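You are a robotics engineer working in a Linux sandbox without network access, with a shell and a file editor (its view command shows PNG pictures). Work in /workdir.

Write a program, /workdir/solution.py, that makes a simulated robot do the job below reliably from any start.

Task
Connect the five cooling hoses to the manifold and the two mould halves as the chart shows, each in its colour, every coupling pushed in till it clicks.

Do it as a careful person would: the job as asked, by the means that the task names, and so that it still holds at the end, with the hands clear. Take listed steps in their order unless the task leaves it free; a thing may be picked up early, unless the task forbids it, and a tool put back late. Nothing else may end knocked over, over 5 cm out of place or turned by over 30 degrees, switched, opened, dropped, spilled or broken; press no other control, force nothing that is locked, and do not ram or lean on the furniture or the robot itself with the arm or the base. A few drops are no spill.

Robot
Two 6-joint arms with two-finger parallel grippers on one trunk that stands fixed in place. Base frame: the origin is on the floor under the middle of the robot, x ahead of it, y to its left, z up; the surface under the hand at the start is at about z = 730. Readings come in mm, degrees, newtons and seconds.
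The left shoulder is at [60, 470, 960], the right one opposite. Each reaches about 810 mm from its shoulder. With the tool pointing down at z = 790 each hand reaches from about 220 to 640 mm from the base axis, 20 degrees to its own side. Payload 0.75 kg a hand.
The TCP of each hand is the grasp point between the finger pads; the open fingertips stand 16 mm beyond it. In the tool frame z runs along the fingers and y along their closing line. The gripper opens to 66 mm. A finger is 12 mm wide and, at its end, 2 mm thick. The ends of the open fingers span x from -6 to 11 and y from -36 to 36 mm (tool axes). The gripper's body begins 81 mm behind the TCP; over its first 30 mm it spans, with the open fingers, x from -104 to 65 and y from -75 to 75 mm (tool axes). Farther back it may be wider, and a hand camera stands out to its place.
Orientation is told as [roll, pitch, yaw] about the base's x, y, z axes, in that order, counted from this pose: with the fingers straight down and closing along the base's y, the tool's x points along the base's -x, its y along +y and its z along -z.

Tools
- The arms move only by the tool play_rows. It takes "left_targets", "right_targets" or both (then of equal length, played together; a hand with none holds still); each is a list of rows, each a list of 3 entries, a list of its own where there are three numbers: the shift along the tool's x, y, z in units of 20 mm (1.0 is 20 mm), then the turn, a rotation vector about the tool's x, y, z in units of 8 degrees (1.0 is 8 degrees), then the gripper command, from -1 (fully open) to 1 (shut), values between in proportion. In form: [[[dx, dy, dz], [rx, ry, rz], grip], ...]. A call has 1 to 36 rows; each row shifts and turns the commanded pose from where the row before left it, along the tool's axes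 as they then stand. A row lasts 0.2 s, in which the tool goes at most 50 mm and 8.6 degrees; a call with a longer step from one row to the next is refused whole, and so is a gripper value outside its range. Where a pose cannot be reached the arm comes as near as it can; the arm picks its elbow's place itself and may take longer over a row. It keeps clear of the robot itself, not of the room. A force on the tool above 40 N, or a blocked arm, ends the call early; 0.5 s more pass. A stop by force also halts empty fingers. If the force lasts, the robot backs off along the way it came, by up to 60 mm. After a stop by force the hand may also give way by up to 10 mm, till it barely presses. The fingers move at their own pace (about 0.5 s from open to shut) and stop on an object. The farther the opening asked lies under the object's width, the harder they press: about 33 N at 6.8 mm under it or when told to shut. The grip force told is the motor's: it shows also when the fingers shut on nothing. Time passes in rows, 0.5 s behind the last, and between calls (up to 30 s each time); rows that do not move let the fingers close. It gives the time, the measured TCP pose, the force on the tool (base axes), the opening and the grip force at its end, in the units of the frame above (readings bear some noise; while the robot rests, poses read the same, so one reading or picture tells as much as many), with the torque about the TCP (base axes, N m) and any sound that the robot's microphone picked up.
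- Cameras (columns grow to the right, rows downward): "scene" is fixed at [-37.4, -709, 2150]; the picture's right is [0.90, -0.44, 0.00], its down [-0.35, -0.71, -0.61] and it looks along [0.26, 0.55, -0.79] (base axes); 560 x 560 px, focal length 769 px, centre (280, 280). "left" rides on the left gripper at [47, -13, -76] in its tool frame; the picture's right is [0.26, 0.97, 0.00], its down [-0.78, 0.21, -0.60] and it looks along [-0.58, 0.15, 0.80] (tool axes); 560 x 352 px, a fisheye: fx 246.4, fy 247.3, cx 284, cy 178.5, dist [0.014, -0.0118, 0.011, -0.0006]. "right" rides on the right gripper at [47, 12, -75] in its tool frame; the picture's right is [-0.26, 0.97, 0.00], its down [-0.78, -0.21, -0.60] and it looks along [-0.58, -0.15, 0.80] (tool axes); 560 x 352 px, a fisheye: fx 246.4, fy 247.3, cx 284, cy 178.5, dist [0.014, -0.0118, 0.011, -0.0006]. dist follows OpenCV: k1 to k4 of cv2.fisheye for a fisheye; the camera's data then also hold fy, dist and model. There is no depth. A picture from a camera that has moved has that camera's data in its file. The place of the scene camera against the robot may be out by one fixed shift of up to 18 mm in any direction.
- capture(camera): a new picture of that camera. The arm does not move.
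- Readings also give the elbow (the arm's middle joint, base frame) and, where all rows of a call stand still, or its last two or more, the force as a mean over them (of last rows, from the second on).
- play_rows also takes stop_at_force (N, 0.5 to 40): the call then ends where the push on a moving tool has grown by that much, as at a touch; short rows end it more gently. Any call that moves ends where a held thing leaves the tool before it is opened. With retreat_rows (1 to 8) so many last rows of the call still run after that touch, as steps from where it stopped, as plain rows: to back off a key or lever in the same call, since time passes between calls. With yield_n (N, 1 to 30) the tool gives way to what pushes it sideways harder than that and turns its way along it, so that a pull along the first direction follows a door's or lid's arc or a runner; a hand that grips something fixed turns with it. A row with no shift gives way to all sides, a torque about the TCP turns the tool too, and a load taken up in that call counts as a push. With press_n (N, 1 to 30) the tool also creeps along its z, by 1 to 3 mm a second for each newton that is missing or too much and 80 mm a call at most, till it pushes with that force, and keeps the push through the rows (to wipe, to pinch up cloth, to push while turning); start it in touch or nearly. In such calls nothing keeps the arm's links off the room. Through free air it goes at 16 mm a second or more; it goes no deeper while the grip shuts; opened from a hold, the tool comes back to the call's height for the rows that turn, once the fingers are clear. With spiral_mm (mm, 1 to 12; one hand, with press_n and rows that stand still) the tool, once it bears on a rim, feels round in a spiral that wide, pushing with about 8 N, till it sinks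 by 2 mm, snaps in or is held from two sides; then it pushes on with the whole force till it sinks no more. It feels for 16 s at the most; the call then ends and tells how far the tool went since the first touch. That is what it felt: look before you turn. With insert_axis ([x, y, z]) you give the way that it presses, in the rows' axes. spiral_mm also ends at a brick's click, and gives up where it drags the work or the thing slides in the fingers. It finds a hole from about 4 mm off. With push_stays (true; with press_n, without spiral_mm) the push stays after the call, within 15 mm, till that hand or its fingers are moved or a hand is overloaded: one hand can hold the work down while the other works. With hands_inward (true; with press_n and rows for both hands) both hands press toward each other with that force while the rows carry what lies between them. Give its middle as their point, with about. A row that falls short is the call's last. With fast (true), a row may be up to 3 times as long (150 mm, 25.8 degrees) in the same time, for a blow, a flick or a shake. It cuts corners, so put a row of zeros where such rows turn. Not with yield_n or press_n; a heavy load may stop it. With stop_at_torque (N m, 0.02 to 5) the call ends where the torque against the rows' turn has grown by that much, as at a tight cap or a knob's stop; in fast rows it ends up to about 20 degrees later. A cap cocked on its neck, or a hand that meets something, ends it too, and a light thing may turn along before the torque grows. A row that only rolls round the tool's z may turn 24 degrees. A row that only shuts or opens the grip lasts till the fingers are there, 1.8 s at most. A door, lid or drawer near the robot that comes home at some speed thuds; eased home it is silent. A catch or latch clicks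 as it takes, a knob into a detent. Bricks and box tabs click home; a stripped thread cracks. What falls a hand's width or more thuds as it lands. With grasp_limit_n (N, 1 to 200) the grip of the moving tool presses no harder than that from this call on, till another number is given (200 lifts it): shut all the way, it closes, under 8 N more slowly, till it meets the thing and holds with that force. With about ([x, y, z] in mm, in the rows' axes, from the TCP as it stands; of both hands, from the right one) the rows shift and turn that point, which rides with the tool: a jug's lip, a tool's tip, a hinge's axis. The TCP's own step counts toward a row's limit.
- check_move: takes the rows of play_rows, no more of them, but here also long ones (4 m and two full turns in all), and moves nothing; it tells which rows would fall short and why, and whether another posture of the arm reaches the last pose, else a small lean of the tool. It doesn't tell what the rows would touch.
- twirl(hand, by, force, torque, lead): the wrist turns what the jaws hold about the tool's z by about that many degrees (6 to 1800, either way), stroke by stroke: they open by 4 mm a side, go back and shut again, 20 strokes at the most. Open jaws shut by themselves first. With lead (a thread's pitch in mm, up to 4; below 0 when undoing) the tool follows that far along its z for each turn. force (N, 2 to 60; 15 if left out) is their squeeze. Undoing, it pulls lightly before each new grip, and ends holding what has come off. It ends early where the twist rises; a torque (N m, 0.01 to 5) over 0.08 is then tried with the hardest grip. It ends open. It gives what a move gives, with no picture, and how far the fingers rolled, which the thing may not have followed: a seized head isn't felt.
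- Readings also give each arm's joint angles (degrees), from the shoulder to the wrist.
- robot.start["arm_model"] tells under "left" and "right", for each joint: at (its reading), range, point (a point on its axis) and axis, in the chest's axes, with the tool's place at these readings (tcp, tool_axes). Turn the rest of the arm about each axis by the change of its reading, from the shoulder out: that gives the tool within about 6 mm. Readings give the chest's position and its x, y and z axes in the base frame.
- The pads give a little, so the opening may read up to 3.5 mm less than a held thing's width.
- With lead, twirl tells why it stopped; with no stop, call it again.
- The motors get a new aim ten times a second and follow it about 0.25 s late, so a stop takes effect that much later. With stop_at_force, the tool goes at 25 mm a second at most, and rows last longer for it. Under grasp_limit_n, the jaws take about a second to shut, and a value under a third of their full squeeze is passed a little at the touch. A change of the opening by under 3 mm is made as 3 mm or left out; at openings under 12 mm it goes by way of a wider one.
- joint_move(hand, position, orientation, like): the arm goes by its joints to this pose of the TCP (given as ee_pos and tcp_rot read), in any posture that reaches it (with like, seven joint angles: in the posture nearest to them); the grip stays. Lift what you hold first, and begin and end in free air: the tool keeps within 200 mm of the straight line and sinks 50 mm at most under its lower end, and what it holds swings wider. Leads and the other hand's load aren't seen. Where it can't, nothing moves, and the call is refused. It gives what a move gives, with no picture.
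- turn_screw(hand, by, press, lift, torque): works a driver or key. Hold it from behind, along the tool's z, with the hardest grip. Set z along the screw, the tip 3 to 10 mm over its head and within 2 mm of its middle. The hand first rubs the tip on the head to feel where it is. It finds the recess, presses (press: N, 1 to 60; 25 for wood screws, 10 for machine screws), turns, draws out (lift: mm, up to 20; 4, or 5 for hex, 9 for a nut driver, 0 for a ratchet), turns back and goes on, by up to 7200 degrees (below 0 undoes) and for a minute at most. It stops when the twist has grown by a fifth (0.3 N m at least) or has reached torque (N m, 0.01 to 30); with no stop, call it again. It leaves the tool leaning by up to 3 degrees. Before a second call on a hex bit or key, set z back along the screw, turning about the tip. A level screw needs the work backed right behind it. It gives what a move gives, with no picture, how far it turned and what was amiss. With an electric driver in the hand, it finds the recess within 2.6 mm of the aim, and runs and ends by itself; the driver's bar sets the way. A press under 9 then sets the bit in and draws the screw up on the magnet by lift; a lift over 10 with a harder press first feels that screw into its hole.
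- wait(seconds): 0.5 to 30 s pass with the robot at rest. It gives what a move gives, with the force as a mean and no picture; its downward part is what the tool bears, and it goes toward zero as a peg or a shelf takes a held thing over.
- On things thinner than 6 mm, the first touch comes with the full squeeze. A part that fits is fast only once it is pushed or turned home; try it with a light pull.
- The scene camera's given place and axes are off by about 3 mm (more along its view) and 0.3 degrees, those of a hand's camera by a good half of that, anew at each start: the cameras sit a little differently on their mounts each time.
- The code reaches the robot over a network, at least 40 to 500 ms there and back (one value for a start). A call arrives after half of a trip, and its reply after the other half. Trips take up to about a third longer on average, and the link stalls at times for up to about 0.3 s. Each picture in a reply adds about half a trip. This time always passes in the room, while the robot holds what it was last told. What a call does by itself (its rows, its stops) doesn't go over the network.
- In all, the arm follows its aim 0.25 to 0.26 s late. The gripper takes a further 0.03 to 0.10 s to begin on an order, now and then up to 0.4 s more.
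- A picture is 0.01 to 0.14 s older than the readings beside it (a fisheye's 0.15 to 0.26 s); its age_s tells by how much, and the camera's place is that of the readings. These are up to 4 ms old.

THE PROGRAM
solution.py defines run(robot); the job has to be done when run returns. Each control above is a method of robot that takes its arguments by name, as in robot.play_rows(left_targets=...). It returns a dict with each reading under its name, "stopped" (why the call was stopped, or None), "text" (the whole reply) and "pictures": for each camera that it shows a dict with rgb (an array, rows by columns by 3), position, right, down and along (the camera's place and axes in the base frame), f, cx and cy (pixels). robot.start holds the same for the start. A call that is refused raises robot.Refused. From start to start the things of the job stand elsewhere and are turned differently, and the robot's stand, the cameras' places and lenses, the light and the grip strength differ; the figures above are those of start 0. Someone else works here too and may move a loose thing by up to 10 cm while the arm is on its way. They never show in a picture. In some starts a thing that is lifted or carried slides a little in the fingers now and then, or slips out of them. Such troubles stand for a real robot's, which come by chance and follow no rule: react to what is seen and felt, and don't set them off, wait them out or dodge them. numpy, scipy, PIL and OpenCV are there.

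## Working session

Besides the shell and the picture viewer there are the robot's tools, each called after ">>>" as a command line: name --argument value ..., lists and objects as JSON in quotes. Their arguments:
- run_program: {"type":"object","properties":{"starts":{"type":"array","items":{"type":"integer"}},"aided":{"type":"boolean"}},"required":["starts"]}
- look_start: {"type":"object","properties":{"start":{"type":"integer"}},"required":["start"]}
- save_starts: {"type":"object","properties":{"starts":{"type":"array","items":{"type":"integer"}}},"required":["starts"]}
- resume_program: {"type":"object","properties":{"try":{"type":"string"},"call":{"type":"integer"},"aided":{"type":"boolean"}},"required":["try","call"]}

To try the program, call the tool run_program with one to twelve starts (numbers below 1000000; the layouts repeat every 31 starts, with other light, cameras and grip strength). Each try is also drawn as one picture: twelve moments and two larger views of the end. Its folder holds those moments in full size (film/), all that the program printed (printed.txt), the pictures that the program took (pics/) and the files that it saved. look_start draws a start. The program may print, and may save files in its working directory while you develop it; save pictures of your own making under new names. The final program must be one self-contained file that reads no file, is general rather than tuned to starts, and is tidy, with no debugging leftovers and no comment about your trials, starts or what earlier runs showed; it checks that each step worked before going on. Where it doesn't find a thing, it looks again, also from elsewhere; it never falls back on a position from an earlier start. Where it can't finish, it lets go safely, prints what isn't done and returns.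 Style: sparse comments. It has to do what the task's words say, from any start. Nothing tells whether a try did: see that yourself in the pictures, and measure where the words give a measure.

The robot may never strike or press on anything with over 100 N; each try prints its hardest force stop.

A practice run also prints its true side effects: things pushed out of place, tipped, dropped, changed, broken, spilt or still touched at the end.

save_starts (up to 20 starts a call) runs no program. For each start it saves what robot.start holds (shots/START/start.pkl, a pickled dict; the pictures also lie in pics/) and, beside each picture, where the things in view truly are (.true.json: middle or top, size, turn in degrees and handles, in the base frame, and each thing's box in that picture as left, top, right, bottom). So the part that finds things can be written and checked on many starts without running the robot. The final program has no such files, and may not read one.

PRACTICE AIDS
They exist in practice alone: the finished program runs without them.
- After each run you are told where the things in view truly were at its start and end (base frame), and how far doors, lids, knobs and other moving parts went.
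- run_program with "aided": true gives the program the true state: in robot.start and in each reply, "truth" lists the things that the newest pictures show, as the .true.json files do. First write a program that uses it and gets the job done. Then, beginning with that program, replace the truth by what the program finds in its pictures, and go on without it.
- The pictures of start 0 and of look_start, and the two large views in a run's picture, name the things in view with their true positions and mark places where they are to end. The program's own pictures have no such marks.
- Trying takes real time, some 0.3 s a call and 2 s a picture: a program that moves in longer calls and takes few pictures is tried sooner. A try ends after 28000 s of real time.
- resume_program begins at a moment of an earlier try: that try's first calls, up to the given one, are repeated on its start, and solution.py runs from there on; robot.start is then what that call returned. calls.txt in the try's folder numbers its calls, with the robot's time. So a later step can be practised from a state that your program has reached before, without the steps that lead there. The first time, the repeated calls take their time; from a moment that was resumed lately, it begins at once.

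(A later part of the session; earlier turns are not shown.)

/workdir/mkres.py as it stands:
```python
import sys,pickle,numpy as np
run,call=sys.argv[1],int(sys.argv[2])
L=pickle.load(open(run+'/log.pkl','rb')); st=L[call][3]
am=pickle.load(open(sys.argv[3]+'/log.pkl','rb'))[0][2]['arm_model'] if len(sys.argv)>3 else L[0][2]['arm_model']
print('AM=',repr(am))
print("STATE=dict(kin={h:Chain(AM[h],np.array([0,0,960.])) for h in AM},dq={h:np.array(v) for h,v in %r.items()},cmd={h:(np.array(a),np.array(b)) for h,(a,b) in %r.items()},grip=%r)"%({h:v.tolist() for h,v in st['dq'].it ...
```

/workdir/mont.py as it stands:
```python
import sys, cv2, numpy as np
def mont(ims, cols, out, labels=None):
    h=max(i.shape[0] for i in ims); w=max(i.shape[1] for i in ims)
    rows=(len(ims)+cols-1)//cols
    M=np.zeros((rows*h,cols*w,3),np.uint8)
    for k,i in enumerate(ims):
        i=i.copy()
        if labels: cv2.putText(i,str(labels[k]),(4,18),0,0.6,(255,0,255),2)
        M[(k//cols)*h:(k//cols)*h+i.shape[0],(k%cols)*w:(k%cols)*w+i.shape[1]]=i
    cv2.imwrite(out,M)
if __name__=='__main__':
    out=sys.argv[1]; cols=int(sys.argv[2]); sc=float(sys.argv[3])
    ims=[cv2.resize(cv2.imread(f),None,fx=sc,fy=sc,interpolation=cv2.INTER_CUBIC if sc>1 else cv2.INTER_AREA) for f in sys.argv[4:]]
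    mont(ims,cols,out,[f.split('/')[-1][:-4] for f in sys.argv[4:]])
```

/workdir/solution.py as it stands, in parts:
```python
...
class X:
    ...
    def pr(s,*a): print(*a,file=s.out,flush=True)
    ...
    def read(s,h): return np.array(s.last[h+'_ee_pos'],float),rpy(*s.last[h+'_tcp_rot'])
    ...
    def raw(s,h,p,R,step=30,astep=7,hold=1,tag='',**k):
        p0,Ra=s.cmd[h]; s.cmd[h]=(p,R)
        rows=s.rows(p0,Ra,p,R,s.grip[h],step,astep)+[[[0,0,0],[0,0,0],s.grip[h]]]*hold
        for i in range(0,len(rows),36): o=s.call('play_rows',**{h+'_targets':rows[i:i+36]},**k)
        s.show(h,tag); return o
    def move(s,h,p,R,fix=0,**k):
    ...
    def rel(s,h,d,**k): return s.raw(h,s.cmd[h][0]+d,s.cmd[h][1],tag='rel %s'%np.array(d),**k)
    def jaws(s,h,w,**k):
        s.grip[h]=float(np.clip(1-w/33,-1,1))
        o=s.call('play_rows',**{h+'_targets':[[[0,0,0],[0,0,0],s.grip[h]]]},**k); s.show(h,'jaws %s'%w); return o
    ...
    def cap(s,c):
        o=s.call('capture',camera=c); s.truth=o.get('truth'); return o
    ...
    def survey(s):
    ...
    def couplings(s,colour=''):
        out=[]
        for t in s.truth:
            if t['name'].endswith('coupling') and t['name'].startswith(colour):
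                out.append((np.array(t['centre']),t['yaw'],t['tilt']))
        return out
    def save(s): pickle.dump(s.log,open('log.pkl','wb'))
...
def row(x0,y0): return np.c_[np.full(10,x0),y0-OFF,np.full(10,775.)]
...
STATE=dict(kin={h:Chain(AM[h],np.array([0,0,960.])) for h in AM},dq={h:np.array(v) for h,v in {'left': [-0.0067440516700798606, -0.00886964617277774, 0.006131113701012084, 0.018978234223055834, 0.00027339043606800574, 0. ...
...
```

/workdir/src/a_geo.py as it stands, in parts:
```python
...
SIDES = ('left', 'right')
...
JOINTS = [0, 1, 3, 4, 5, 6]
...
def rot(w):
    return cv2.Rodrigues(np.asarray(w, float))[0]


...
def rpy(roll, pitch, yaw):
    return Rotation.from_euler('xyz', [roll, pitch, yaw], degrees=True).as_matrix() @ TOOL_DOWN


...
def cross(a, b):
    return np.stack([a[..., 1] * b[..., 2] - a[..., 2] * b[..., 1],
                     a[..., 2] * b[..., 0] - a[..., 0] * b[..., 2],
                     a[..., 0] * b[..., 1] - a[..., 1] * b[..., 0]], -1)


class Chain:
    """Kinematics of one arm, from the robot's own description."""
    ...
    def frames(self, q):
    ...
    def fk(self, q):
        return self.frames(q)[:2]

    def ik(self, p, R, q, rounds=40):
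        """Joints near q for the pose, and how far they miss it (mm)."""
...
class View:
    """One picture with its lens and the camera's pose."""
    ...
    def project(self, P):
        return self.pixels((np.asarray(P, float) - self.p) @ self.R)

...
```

View /workdir/v/a.png

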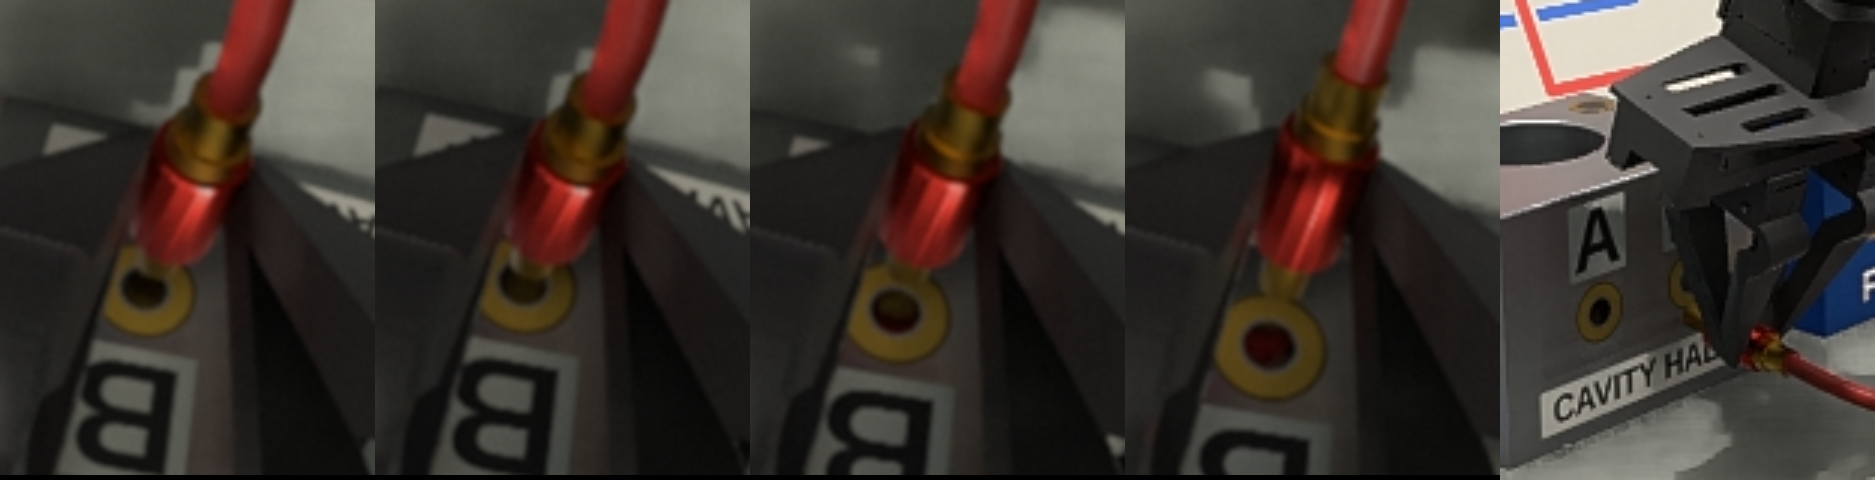

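```bash
cd /workdir; cat > st7.py <<'E'
exec(open('src/a_geo.py').read()); import pickle
np.set_printoptions(linewidth=200,suppress=True,precision=2,floatmode='fixed',sign=' ')
L=pickle.load(open('runs/006_start1/log.pkl','rb')); K=Chain(L[0][2]['arm_model']['left'],np.array([0,0,960.]))
L2=pickle.load(open('runs/007_start1/log.pkl','rb'))
for seq in (L[32:40],L2[6:20]):
    D=[];T=[]
    for n,k,o,c in seq:
        if n!='play_rows': continue
        h='left'; q=K.ik(np.array(o[h+'_ee_pos']),rpy(*o[h+'_tcp_rot']),np.radians(np.array(o[h+'_joint angles'])[JOINTS]),3)[0]
        qc=K.ik(*c['cmd'][h],q)[0]; p,R,A,P=K.frames(q); J=np.vstack([cross(A,p-P).T/1000,A.T])
        t=J.T@np.r_[o[h+'_contact_force'],o[h+'_ft_torque']]; D.append(qc-q); T.append(t)
        print(np.degrees(q).round(),np.degrees(qc-q),t)
    D=np.array(D);T=np.array(T)
    print('K',[round(np.polyfit(D[:,j],-T[:,j],1)[0],1) for j in range(6)])
E
python3 st7.py
```

```text
[ 27.00  33.00 112.00 -31.00  50.00 137.00] [-0.09  0.31  0.26 -0.57 -0.32  0.82] [ 0.21 -0.03  0.55  0.12  0.38 -0.08]
[ 27.00  33.00 112.00 -31.00  50.00 137.00] [-0.07  0.69  0.22 -0.66 -0.55  0.95] [ 0.32 -1.41  1.19  0.36  1.28 -0.06]
[ 27.00  34.00 112.00 -31.00  50.00 138.00] [-0.11  1.06  0.15 -0.63 -0.82  1.01] [ 0.86 -3.38  0.04  0.24  1.34 -0.12]
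[ 27.00  34.00 112.00 -31.00  50.00 138.00] [-0.12  1.32  0.22 -0.64 -1.14  1.05] [ 0.71 -5.64  0.10  0.19  2.30 -0.17]
[ 28.00  34.00 112.00 -31.00  50.00 138.00] [-0.18  1.70  0.14 -0.58 -1.40  1.18] [ 0.73 -7.10  1.00  0.31  3.39 -0.24]
[ 28.00  34.00 112.00 -31.00  50.00 138.00] [-0.21  2.05  0.13 -0.67 -1.77  1.34] [ 0.75 -7.68  1.10  0.26  3.69 -0.31]
[ 28.00  34.00 112.00 -32.00  50.00 138.00] [-0.28  2.45  0.01 -0.65 -2.04  1.39] [ 0.70 -9.43  1.35  0.19  4.59 -0.40]
K [np.float64(101.3), np.float64(258.1), np.float64(183.5), np.float64(46.3), np.float64(136.5), np.float64(34.2)]
[ 16.00  23.00 123.00 -32.00  12.00  43.00] [-1.07  2.98 -0.43 -8.90 -2.96  8.46] [ 0.24  0.44  1.64  0.15  0.52  0.05]
[ 16.00  23.00 122.00 -31.00  12.00  42.00] [-1.07  3.00 -0.38 -8.85 -3.12  8.40] [ 0.42  0.57  2.11  0.16  0.67  0.04]
[ 16.00  23.00 122.00 -30.00  13.00  41.00] [-1.04  3.03 -0.62 -8.48 -3.12  8.22] [ 0.35 -0.06  2.05  0.21  0.70  0.09]
[ 16.00  24.00 121.00 -29.00  13.00  40.00] [-1.12  3.04 -0.89 -8.02 -3.35  7.57] [ 0.89  0.70  3.88  0.30  1.30  0.04]
[ 16.00  24.00 121.00 -28.00  14.00  39.00] [-1.23  2.93 -1.01 -7.79 -3.69  7.32] [ 0.42  0.67  4.55  0.35  1.70  0.11]
[ 16.00  24.00 121.00 -28.00  14.00  39.00] [-1.41  3.00 -1.36 -6.91 -3.83  6.17] [ 1.08  0.60  5.37  0.39  1.90  0.03]
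[ 16.00  25.00 121.00 -27.00  14.00  38.00] [-1.47  3.02 -1.72 -6.49 -3.82  5.85] [ 1.07  0.62  5.85  0.43  2.13  0.05]
[ 16.00  25.00 120.00 -26.00  14.00  37.00] [-1.54  2.88 -1.87 -6.35 -3.92  5.80] [ 0.81  1.16  6.89  0.43  2.63  0.03]
[ 16.00  25.00 120.00 -25.00  15.00  36.00] [-1.64  2.73 -1.94 -6.22 -4.26  5.47] [ 1.64  1.73  8.13  0.61  3.03  0.05]
[ 16.00  26.00 119.00 -25.00  15.00  35.00] [-1.72  2.57 -2.07 -5.67 -4.45  4.93] [ 1.09  2.14  9.06  0.58  3.50  0.02]
[ 16.00  26.00 119.00 -23.00  16.00  34.00] [-1.79  2.60 -2.31 -5.83 -4.59  5.09] [ 1.21  2.25  9.63  0.65  3.78  0.05]
[ 16.00  27.00 118.00 -23.00  16.00  34.00] [-1.89  2.24 -2.38 -5.29 -4.63  4.43] [  1.06   3.26  10.30   0.67   4.03   0.05]
K [np.float64(61.4), np.float64(215.8), np.float64(235.7), np.float64(-7.9), np.float64(120.1), np.float64(-0.4)]
```

```bash
cd /workdir; cat >> src/x_old.py <<'E'
STIFF=np.array([100,250,230,40,130,35.])
def comp(K,q,f):
    p,R,A,P=K.frames(q); return (cross(A,p+R[:,2]*12-P)/1000)@f/STIFF
E
cat > src/e4.py <<'E'
def run(robot):
    x=X(robot,row(509,424),STATE); h='left'; K=x.kin[h]
    def tr(): x.cap(h); x.pr('   ',[c for c in x.couplings('red') if c[0][2]>745])
    try:
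        x.rel(h,[-10,0,0]); x.rel(h,[0,1,9]); x.rel(h,[5,0,0]); x.rel(h,[5,0,0]); tr()
        for i in range(4): x.rel(h,[2,0,0])
        tr()
        for i in range(4): x.rel(h,[2,0,0.5])
        tr()
        for i in range(12):
            q=x.q(h); d=comp(K,q,np.array([2.5,0,0])); a,A=K.fk(q); b,B=K.fk(q+d)
            o=x.raw(h,x.cmd[h][0]+b-a,B@A.T@x.cmd[h][1],tag='push %s'%(b-a))
            if i%4==3: tr()
        x.pr(x.last['text']); x.cap('scene')
    finally: x.save()
E
(cat src/a_geo.py src/x_old.py; python3 mkres.py runs/006_start1 57; cat src/e4.py) > solution.py
cat > sh.sh <<'E'
d=$(ls -d runs/* | tail -1)
grep -v -E '^(left|right|chest|clock)' $d/out.txt | sed "s/'stops so far': '[^']*'//" | cut -c1-240; python3 -c "
import cv2,numpy as np,glob
from mont import mont
F=sorted(glob.glob('$d/pics/*left.png'))[-6:]
mont([cv2.resize(cv2.imread(f)[70:260,210:360],None,fx=2,fy=2,interpolation=cv2.INTER_CUBIC) for f in F]+[cv2.resize(cv2.imread(sorted(glob.glob('$d/pics/*scene.png'))[-1])[280:440,140:265],None,fx=2.3,fy=2.3)],7,'v/a.png')"
E
```

```text
(no output)
```

>>> resume_program --try "006_start1" --call 57 --aided true

```text
start 1: the program ran to its end; ended at 119 s after 31 calls; force stops 0; side effects: ch red3 a is still touched; picture: runs/008_start1/film.png
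truly, at the start (base frame, mm): blue hose middle [290.0, 245.0, 734.0]; blue hose coupling middle [299.0, 479.0, 738.0], turned 178.0 degrees; blue hose coupling middle [284.0, 11.0, 738.0], turned -2.0 degrees; blue hose middle [341.0, 71.0, 734.0]; blue hose coupling middle [330.0, 305.0, 738.0], turned -177.0 degrees; blue hose coupling middle [355.0, -162.0, 738.0], turned 3.0 degrees; red hose middle [350.0, 243.0, 735.0]; red hose coupling middle [344.0, 477.0, 738.0], turned -178.0 degrees; red hose coupling middle [358.0, 9.0, 738.0], turned 2.0 degrees; red hose middle [398.0, 151.0, 735.0]; red hose coupling middle [403.0, 385.0, 738.0], turned 179.0 degrees; red hose coupling middle [395.0, -83.0, 738.0], turned -1.0 degrees; yellow hose middle [462.0, 104.0, 735.0]; yellow hose coupling middle [450.0, 253.0, 738.0], turned 5.0 degrees; yellow hose coupling middle [475.0, -44.0, 738.0], turned -174.0 degrees; green riser block middle [320.0, -295.0, 755.0], turned -90.0 degrees
truly, at the end (base frame, mm): blue hose middle [290.0, 245.0, 734.0]; blue hose coupling middle [299.0, 479.0, 738.0], turned 178.0 degrees; blue hose coupling middle [284.0, 11.0, 738.0], turned -2.0 degrees; blue hose middle [340.0, 71.0, 735.0]; blue hose coupling middle [328.0, 305.0, 738.0], turned -177.0 degrees; blue hose coupling middle [353.0, -162.0, 738.0], turned 3.0 degrees; red hose middle [349.0, 243.0, 735.0]; red hose coupling middle [342.0, 477.0, 738.0], turned 2.0 degrees; red hose coupling middle [356.0, 9.0, 738.0], turned -178.0 degrees; red hose middle [376.0, 228.0, 752.0]; red hose coupling middle [497.0, 378.0, 776.0], turned 99.0 degrees; red hose coupling middle [382.0, 7.0, 738.0], turned 14.0 degrees; yellow hose middle [462.0, 104.0, 735.0]; yellow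 hose coupling middle [450.0, 253.0, 738.0], turned 5.0 degrees; yellow hose coupling middle [475.0, -44.0, 738.0], turned -174.0 degrees; green riser block middle [320.0, -295.0, 755.0], turned -90.0 degrees
```

```bash
cd /workdir; sh sh.sh
```

```text
1 rel [-10   0   0] -> l [462.3 381.5 776. ] [ -0.3 -24.7   0.9] lag [  2.3   2.2 -11.7] F [4.2, -1.1, -5.3] w 14.3 33.2  {}
2 rel [0 1 9] -> l [461.9 381.3 783.9] [ -0.3 -24.6   0.6] lag [  2.6   3.4 -10.7] F [4.5, -2.3, -5.1] w 14.3 32.6  {}
3 rel [5 0 0] -> l [462.  380.7 784.4] [ -0.2 -24.2   0.4] lag [  7.5   3.9 -11.2] F [-3.1, 0.3, -2.2] w 14.3 33.5  {}
4 rel [5 0 0] -> l [468.8 379.6 788.6] [ -0.4 -24.8   0.3] lag [  5.7   5.  -15.4] F [-4.3, 0.8, -0.5] w 14.3 32.6  {}
    [(array([478., 380., 775.]), 94.0, 89)]
6 rel [2 0 0] -> l [471.4 379.5 789.2] [ -0.4 -24.9   0.3] lag [  5.1   5.1 -16. ] F [-4.6, -0.1, 1.9] w 14.3 33.5  {}
7 rel [2 0 0] -> l [473.1 380.3 789.2] [ -0.4 -24.8   0.3] lag [  5.4   4.3 -16. ] F [-5.6, -0.1, 1.4] w 14.3 32.7  {}
8 rel [2 0 0] -> l [474.8 379.7 788.8] [ -0.4 -24.8   0.3] lag [  5.7   4.9 -15.5] F [-4.4, -0.3, 0.2] w 14.3 33.1  {}
9 rel [2 0 0] -> l [475.1 379.5 788.5] [ -0.3 -24.6   0.3] lag [  7.4   5.1 -15.2] F [-9.4, -0.1, 3.2] w 14.3 33.3  {}
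    [(array([484., 380., 775.]), 95.0, 89)]
11 rel [2.  0.  0.5] -> l [476.7 378.4 788.9] [ -0.3 -24.5  -0.1] lag [  7.8   6.2 -15.1] F [-9.8, -0.9, 4.1] w 14.3 33.5  {}
12 rel [2.  0.  0.5] -> l [478.1 378.5 789.2] [ -0.3 -24.4  -0.1] lag [  8.4   6.1 -14.9] F [-10.3, 0.0, 4.6] w 14.3 32.7  {}
13 rel [2.  0.  0.5] -> l [478.4 378.1 789.2] [ -0.2 -24.3  -0.1] lag [ 10.1   6.4 -14.4] F [-11.8, 1.1, 5.5] w 14.3 33.4  {}
14 rel [2.  0.  0.5] -> l [479.2 378.3 789.2] [ -0.1 -24.1  -0.1] lag [ 11.3   6.2 -13.9] F [-13.3, 1.1, 5.5] w 14.3 32.9  {}
    [(array([487., 378., 776.]), 96.0, 88)]
16 push [2.8 0.1 2.1] -> l [481.8 378.3 789.3] [ -0.1 -24.5  -0.5] lag [ 11.5   6.4 -11.8] F [-8.0, -1.0, 1.3] w 14.3 32.9  {}
17 push [2.8 0.1 2.2] -> l [482.5 378.  789.1] [ -0.2 -24.4  -0.4] lag [13.6  6.7 -9.5] F [-7.0, -2.0, 0.7] w 14.3 33.2  {}
18 push [2.8 0.1 2.2] -> l [482.8 378.2 789. ] [  0.  -24.5  -0.6] lag [16.2  6.7 -7.2] F [-11.7, 0.8, 0.9] w 14.3 32.6  {}
19 push [2.8 0.1 2.2] -> l [483.  378.2 789.1] [ -0.1 -24.5  -0.5] lag [18.8  6.9 -5.2] F [-14.3, 1.0, 0.7] w 14.3 32.9  {}
    [(array([491., 378., 776.]), 94.0, 89)]
21 push [2.8 0.1 2.2] -> l [483.5 378.2 789.1] [  0.  -24.6  -0.5] lag [21.1  7.  -3. ] F [-17.3, 1.0, 0.9] w 14.3 32.5  {}
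22 push [2.8 0.1 2.2] -> l [483.8 378.2 789.1] [  0.  -24.6  -0.5] lag [23.6  7.1 -0.8] F [-17.9, -0.2, 0.1] w 14.3 33.6  {}
23 push [2.8 0.1 2.2] -> l [484.4 378.5 789.3] [  0.  -24.6  -0.6] lag [25.8  6.9  1.1] F [-16.4, -1.0, 0.2] w 14.3 32.9  {}
24 push [2.8 0.1 2.2] -> l [484.6 378.5 789.4] [ -0.2 -24.5  -0.6] lag [28.4  7.1  3.2] F [-25.4, 2.4, -1.0] w 14.3 33.2  {}
    [(array([493., 378., 776.]), 95.0, 88)]
26 push [2.8 0.1 2.2] -> l [486.5 377.9 789.5] [ -0.2 -24.8  -0.3] lag [29.4  7.8  5.3] F [-18.8, 0.3, -4.7] w 14.3 33.3  {}
27 push [2.8 0.1 2.2] -> l [488.7 378.1 790.1] [ -0.4 -24.9  -0.2] lag [30.1  7.7  6.8] F [-21.6, 0.8, -5.3] w 14.3 33.1  {'heard': 'snap', }
28 push [2.8 0.2 2.2] -> l [488.9 378.  789.8] [  0.  -25.1  -0.4] lag [32.6  8.   9.3] F [-24.1, -0.1, -0.3] w 14.3 33.0  {}
29 push [2.8 0.1 2.2] -> l [489.  378.  789.8] [  0.  -25.1  -0.5] lag [35.3  8.1 11.5] F [-26.2, -0.3, -1.9] w 14.3 32.8  {}
    [(array([497., 378., 776.]), 99.0, 87)]
stops so far: 1, the hardest at 48 N
```

View /workdir/v/a.png

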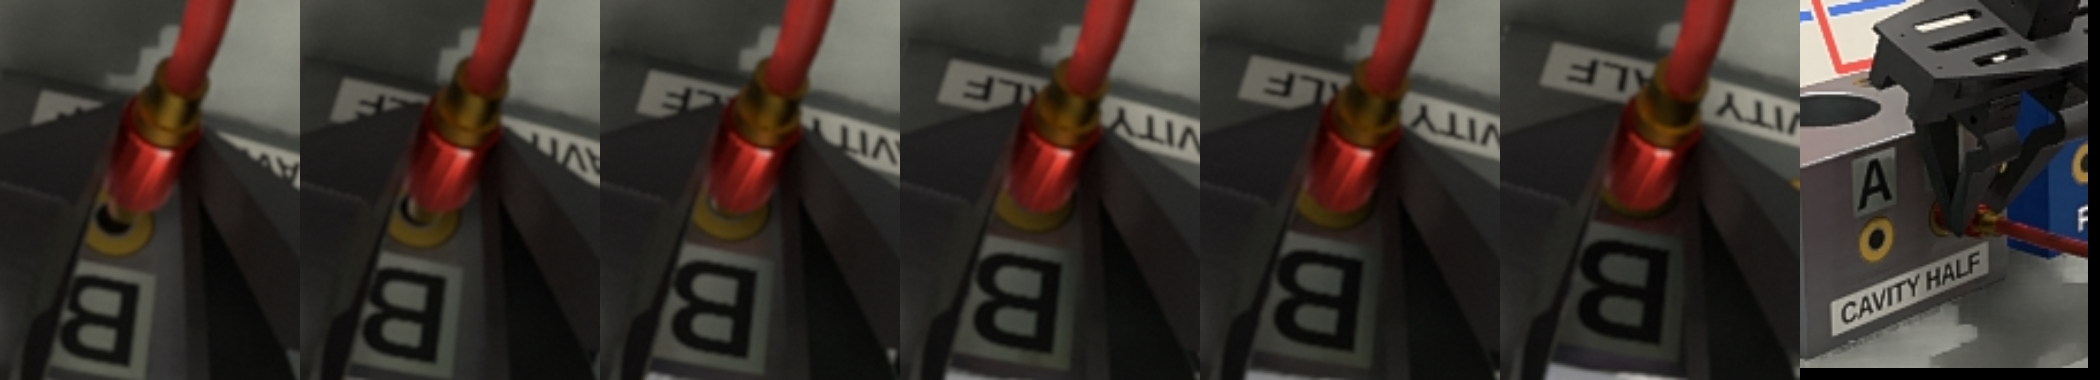

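```bash
cd /workdir; cat > src/e5.py <<'E'
def run(robot):
    x=X(robot,row(509,424)); h='left'
    try:
        x.survey()
        x.move('right',[330,-60,930],rpy(50,0,0)@rot([0,0,np.radians(-90)]))
        x.move(h,[340,200,880],rpy(0,0,90)); x.cap('right'); x.cap('scene')
        x.jaws(h,16); x.cap('right'); x.cap('scene')
        x.move(h,[340,200,880],rpy(0,0,0)); x.cap('right'); x.cap('scene')
        x.move(h,[340,200,880],rpy(0,0,-90)); x.cap('right'); x.cap('scene')
        x.move('right',[280,-330,980],rpy(0,0,0))
        x.jaws(h,66)
        for p,a in (([380,400,1000],(0,10,0)),([400,250,1000],(0,0,0)),([300,400,950],(0,25,0)),([330,200,950],(-10,25,0))):
            x.move(h,p,rpy(*a)); x.cap(h)
        x.move(h,[200,480,1080],rpy(0,0,0)); x.cap('scene')
    finally: x.save()
E
cat src/a_geo.py src/x_old.py src/e5.py > solution.py
```

```text
(no output)
```

>>> run_program --starts '[4]' --aided true

```text
start 4: the program ran to its end; ended at 68 s after 48 calls; force stops 0; side effects: none; picture: runs/009_start4/film.png
truly, at the start (base frame, mm): blue hose middle [290.0, 259.0, 734.0]; blue hose coupling middle [285.0, 493.0, 738.0], turned -178.0 degrees; blue hose coupling middle [298.0, 25.0, 738.0], turned 2.0 degrees; blue hose middle [336.0, 84.0, 734.0]; blue hose coupling middle [338.0, 318.0, 738.0], turned 179.0 degrees; blue hose coupling middle [340.0, -150.0, 738.0], turned 0.0 degrees; red hose middle [351.0, 202.0, 735.0]; red hose coupling middle [349.0, 436.0, 738.0], turned -180.0 degrees; red hose coupling middle [353.0, -32.0, 738.0], turned 0.0 degrees; red hose middle [422.0, 172.0, 735.0]; red hose coupling middle [412.0, 406.0, 738.0], turned -177.0 degrees; red hose coupling middle [436.0, -61.0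, 738.0], turned 3.0 degrees; yellow hose middle [456.0, 179.0, 735.0]; yellow hose coupling middle [464.0, 328.0, 738.0], turned -3.0 degrees; yellow hose coupling middle [447.0, 30.0, 738.0], turned 177.0 degrees; green riser block middle [320.0, -295.0, 755.0], turned -90.0 degrees
truly, at the end (base frame, mm): blue hose middle [290.0, 259.0, 734.0]; blue hose coupling middle [285.0, 493.0, 738.0], turned -178.0 degrees; blue hose coupling middle [298.0, 25.0, 738.0], turned 2.0 degrees; blue hose middle [336.0, 84.0, 734.0]; blue hose coupling middle [338.0, 318.0, 738.0], turned 179.0 degrees; blue hose coupling middle [340.0, -150.0, 738.0], turned 0.0 degrees; red hose middle [351.0, 202.0, 735.0]; red hose coupling middle [349.0, 436.0, 738.0], turned -180.0 degrees; red hose coupling middle [353.0, -32.0, 738.0], turned 0.0 degrees; red hose middle [422.0, 172.0, 735.0]; red hose coupling middle [412.0, 406.0, 738.0], turned -177.0 degrees; red hose coupling middle [436.0, -61.0, 738.0], turned 3.0 degrees; yellow hose middle [456.0, 179.0, 735.0]; yellow hose coupling middle [464.0, 328.0, 738.0], turned -3.0 degrees; yellow hose coupling middle [447.0, 30.0, 738.0], turned 177.0 degrees; green riser block middle [320.0, -295.0, 755.0], turned -90.0 degrees
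```

```bash
cd /workdir; d=$(ls -d runs/* | tail -1); tail -n 14 $d/out.txt | cut -c1-150; cat > st8.py <<'E'
exec(open('src/a_geo.py').read()); import pickle,sys
from mont import mont
L=pickle.load(open(sys.argv[1]+'/log.pkl','rb')); K={h:Chain(L[0][2]['arm_model'][h],np.array([0,0,960.])) for h in SIDES}
def tp(o,h,dq):
    q=K[h].ik(np.array(o[h+'_ee_pos']),rpy(*o[h+'_tcp_rot']),np.radians(np.array(o[h+'_joint angles'])[JOINTS]),3)[0]
    return K[h].fk(q),K[h].fk(q+dq[h])
def rect(v,o,a,b,ra,rb,s=3,g=10):
    A,B=np.meshgrid(np.arange(ra[0],ra[1],1/s),np.arange(rb[0],rb[1],1/s)); uv=v.project(o+A[...,None]*a+B[...,None]*b).astype(np.float32)
    im=cv2.remap(v.rgb[...,::-1].copy(),uv[...,0],uv[...,1],cv2.INTER_CUBIC); im=(255*(im/255)**.6).astype(np.uint8); ov=im.copy()
    for t in range(-(-ra[0]//g)*g,ra[1],g):
        cv2.line(ov,((t-ra[0])*s,0),((t-ra[0])*s,2000),(0,255,0) if t%50 else (0,0,255),1)
        if t%50==0: cv2.putText(im,str(t),((t-ra[0])*s,12),0,.45,(255,0,255),1)
    for t in range(-(-rb[0]//g)*g,rb[1],g):
        cv2.line(ov,(0,(t-rb[0])*s),(4000,(t-rb[0])*s),(0,255,0) if t%50 else (0,0,255),1)
        if t%50==0: cv2.putText(im,str(t),(0,(t-rb[0])*s),0,.45,(255,0,255),1)
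    return cv2.addWeighted(im,.75,ov,.25,0)
V=[]
for n,k,o,c in L[24:]:
    if n!='capture': last=o; continue
    h=k['camera']; v=View(h,o['pictures'][h])
    if h!='scene':
        (a,A),(b,B)=tp(last,h,c['dq']); D=B@A.T; v.p=b+D@(v.p-a); v.R=D@v.R
    V.append((v,tp(last,'left',c['dq'])[1]))
if __name__=='__main__':
    ims=[]
    for i in (0,2,4,6):
        v,(p,R)=V[i]; ims.append(rect(v,p,R[:,0] if i!=4 else R[:,1],R[:,2],(-120,100) if i!=4 else (-110,110),(-200,30),s=2))
    for i in (1,3,5,7):
        v,(p,R)=V[i]; ims.append(rect(v,p,R[:,1] if i==5 else R[:,0],R[:,2],(-120,100) if i!=5 else (-110,110),(-200,30),s=2))
    mont(ims,4,'v/a.png')
E
python3 st8.py $d
```

```text
calib right [ 0.3  0.7 -1.1 -1.4  0.2 -4.6] n 29 mad 0.4687410596480106
23 move [ 280. -330.  980.] [0. 0. 0.] -> r [ 280.3 -327.5  979.1] [0.7 0.4 0.6] lag [-0.3 -2.5  0.8] F [3.8, 3.0, 1.1] w 65.9 0.1  
24 move [330. -60. 930.] [  0. -50.  90.] -> r [328.9 -62.9 932.8] [  0.2 -50.4  89.2] lag [ 1.1  2.9 -2.7] F [-3.2, -4.2, 0.8] w 65.9 0.1  
25 move [340. 200. 880.] [ 0.  0. 90.] -> l [340.1 204.1 877.9] [ 0.4 -0.6 90.1] lag [-0.2 -4.2  2.1] F [-4.3, 5.2, 0.4] w 65.9 0.2  
28 jaws 16 -> l [340.9 203.1 878.1] [ 0.2 -0.8 90.2] lag [-1.  -3.1  1.9] F [-5.1, 5.5, -0.7] w 16.0 0.1  
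31 move [340. 200. 880.] [0. 0. 0.] -> l [340.4 203.  878.3] [0.8 0.3 0.2] lag [-0.5 -3.   1.7] F [-2.5, 2.4, -0.6] w 16.0 0.0  
34 move [340. 200. 880.] [  0.   0. -90.] -> l [341.8 201.8 878.4] [  0.1   0.4 -89.3] lag [-1.9 -1.8  1.5] F [0.8, -1.3, 0.8] w 16.0 0.1  
37 move [ 280. -330.  980.] [0. 0. 0.] -> r [ 276.6 -329.8  976.8] [0.8 0.7 0.7] lag [ 3.4 -0.2  3.1] F [0.0, 1.0, -2.6] w 65.9 0.1  
38 jaws 66 -> l [341.8 202.1 878.3] [  0.1   0.5 -89.4] lag [-1.9 -2.   1.6] F [1.1, -0.7, -0.2] w 65.9 0.1  
39 move [ 380.  400. 1000.] [ 0. 10.  0.] -> l [377.3 399.7 993.2] [-0.1 11.3 -0.8] lag [2.8 0.2 6.9] F [-0.3, 0.4, -4.7] w 65.9 0.0  
41 move [ 400.  250. 1000.] [0. 0. 0.] -> l [397.1 253.1 997.7] [ 0.4  0.8 -0.3] lag [ 2.9 -3.2  2.4] F [-5.8, 4.4, -2.0] w 65.9 0.0  
43 move [300. 400. 950.] [ 0. 25.  0.] -> l [303.1 398.  948.3] [-0.  25.2  0. ] lag [-3.   2.1  1.7] F [5.4, -2.6, -0.9] w 65.9 0.0  
45 move [330. 200. 950.] [-10.  25.  -0.] -> l [330.2 202.8 950.6] [-9.4 25.3 -0.1] lag [-0.3 -2.8 -0.6] F [-6.5, 4.3, -1.4] w 65.9 0.1  
47 move [ 200.  480. 1080.] [0. 0. 0.] -> l [ 200.2  478.1 1079.3] [-0.4 -0.1 -0.1] lag [-0.2  1.9  0.7] F [2.3, -0.9, -0.4] w 65.9 0.1  
```

View /workdir/v/a.png

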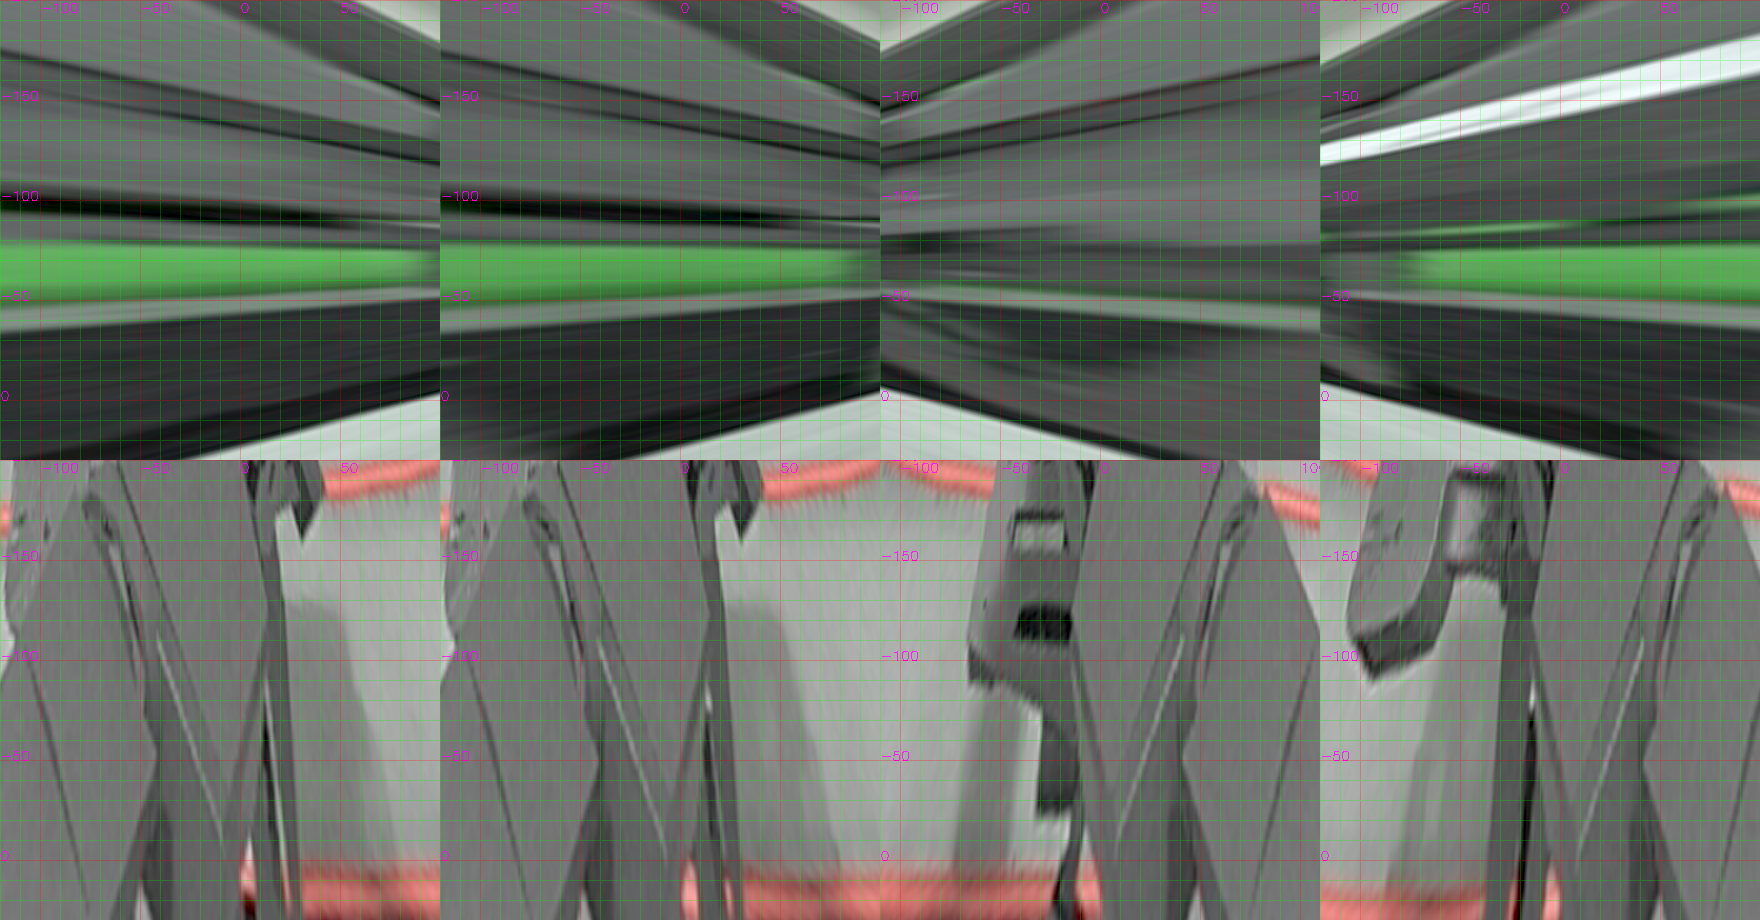

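```bash
cd /workdir; ls; ls src runs v | head -120; cat src/a_geo.py
```

```text
mkres.py
mont.py
pics
runs
sh.sh
shots
solution.py
src
st.py
st2.py
st3.py
st4.py
st5.py
st6.py
st7.py
st8.py
start0
v
runs:
003_start1
004_start3
004_start4
004_start7
005_start1
006_start1
007_start1
008_start1
009_start4

src:
a_geo.py
base0.py
base1.py
e1.py
e2.py
e3.py
e4.py
e5.py
x_old.py

v:
a.png
sc0.png
sc1.png
sc2.png
"""Connects the five cooling hoses of the cup mould as its chart shows."""
import numpy as np
import cv2
from scipy import ndimage as ndi
from scipy.spatial import cKDTree
from scipy.spatial.transform import Rotation

SIDES = ('left', 'right')
UP = np.array([0., 0., 1.])
TOOL_DOWN = np.diag([-1., 1., -1.])
JOINTS = [0, 1, 3, 4, 5, 6]


# ---------------------------------------------------------------- geometry

def unit(v):
    v = np.asarray(v, float)
    return v / (np.linalg.norm(v, axis=-1, keepdims=True) + 1e-12)


def norm(v):
    return np.linalg.norm(v, axis=-1)


def rot(w):
    return cv2.Rodrigues(np.asarray(w, float))[0]


def rotvec(R):
    return Rotation.from_matrix(R).as_rotvec()


def rpy(roll, pitch, yaw):
    return Rotation.from_euler('xyz', [roll, pitch, yaw], degrees=True).as_matrix() @ TOOL_DOWN


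def heading(yaw, rise=0.):
    return np.array([np.cos(yaw) * np.cos(rise), np.sin(yaw) * np.cos(rise), np.sin(rise)])


def wrap(a):
    return (a + np.pi) % (2 * np.pi) - np.pi


def angle(a, b):
    return np.degrees(np.arccos(np.clip(np.sum(unit(a) * unit(b), -1), -1, 1)))


def cross(a, b):
    return np.stack([a[..., 1] * b[..., 2] - a[..., 2] * b[..., 1],
                     a[..., 2] * b[..., 0] - a[..., 0] * b[..., 2],
                     a[..., 0] * b[..., 1] - a[..., 1] * b[..., 0]], -1)


class Chain:
    """Kinematics of one arm, from the robot's own description."""

    def __init__(self, model, chest):
        self.at = np.radians(np.array(model['at'])[JOINTS])
        self.limits = np.radians(np.array(model['range'])[JOINTS])
        self.points = np.array(model['point'])[JOINTS] + chest
        self.axes = unit(np.array(model['axis'])[JOINTS])
        self.p = np.array(model['tcp']) + chest
        self.R = Rotation.from_matrix(np.array(model['tool_axes']).T).as_matrix()

    def frames(self, q):
        R, t, axes, points = np.eye(3), np.zeros(3), [], []
        for a, c, turn in zip(self.axes, self.points, q - self.at):
            axes.append(R @ a)
            points.append(R @ c + t)
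            Ri = rot(a * turn)
            t = t + R @ (c - Ri @ c)
            R = R @ Ri
        return R @ self.p + t, R @ self.R, np.array(axes), np.array(points)

    def fk(self, q):
        return self.frames(q)[:2]

    def ik(self, p, R, q, rounds=40):
        """Joints near q for the pose, and how far they miss it (mm)."""
        weight = np.array([1, 1, 1, 200, 200, 200.])
        for _ in range(rounds):
            a, B, axes, points = self.frames(q)
            e = np.r_[p - a, cv2.Rodrigues(R @ B.T)[0].ravel()] * weight
            if np.abs(e).max() < .02:
                break
            J = np.vstack([cross(axes, a - points).T, axes.T]) * weight[:, None]
            d = np.linalg.solve(J.T @ J + 30 * np.eye(6), J.T @ e)
            q = np.clip(q + d * min(1, .4 / np.abs(d).max()), *self.limits.T)
        return q, norm(e)


class View:
    """One picture with its lens and the camera's pose."""

    def __init__(self, name, data):
        self.name, self.rgb = name, data['rgb']
        self.p = np.array(data['position'], float)
        self.R = Rotation.from_matrix(np.array([data['right'], data['down'], data['along']]).T).as_matrix()
        self.told = self.p, self.R
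        self.f = np.array([data['f'], data.get('fy', data['f'])], float)
        self.c = np.array([data['cx'], data['cy']], float)
        self.k = data['dist'] if data.get('model') == 'fisheye' else None

    def _bend(self, t):
        t2, k = t * t, self.k
        return 1 + t2 * (k[0] + t2 * (k[1] + t2 * (k[2] + t2 * k[3])))

    def pixels(self, Q):
        if self.k is None:
            return Q[..., :2] / np.maximum(Q[..., 2:], 1.) * self.f + self.c
        r = np.hypot(Q[..., 0], Q[..., 1]) + 1e-9
        t = np.minimum(np.arctan2(r, Q[..., 2]), 1.6)
        return Q[..., :2] * (t * self._bend(t) / r)[..., None] * self.f + self.c

    def project(self, P):
        return self.pixels((np.asarray(P, float) - self.p) @ self.R)

    def rays(self, uv):
        x = (np.asarray(uv, float) - self.c) / self.f
        if self.k is None:
            return unit(np.concatenate([x, np.ones(x.shape[:-1] + (1,))], -1)) @ self.R.T
        r = norm(x) + 1e-9
        t = r
        for _ in range(5):
            t = r / self._bend(t)
        return np.concatenate([x * (np.sin(t) / r)[..., None], np.cos(t)[..., None]], -1) @ self.R.T

    def on_plane(self, uv, point, normal=UP):
        d = self.rays(uv)
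        along = d @ normal
        along = np.where(np.abs(along) < 1e-6, 1e-6, along)
        return self.p + d * (((point - self.p) @ normal) / along)[..., None]
```

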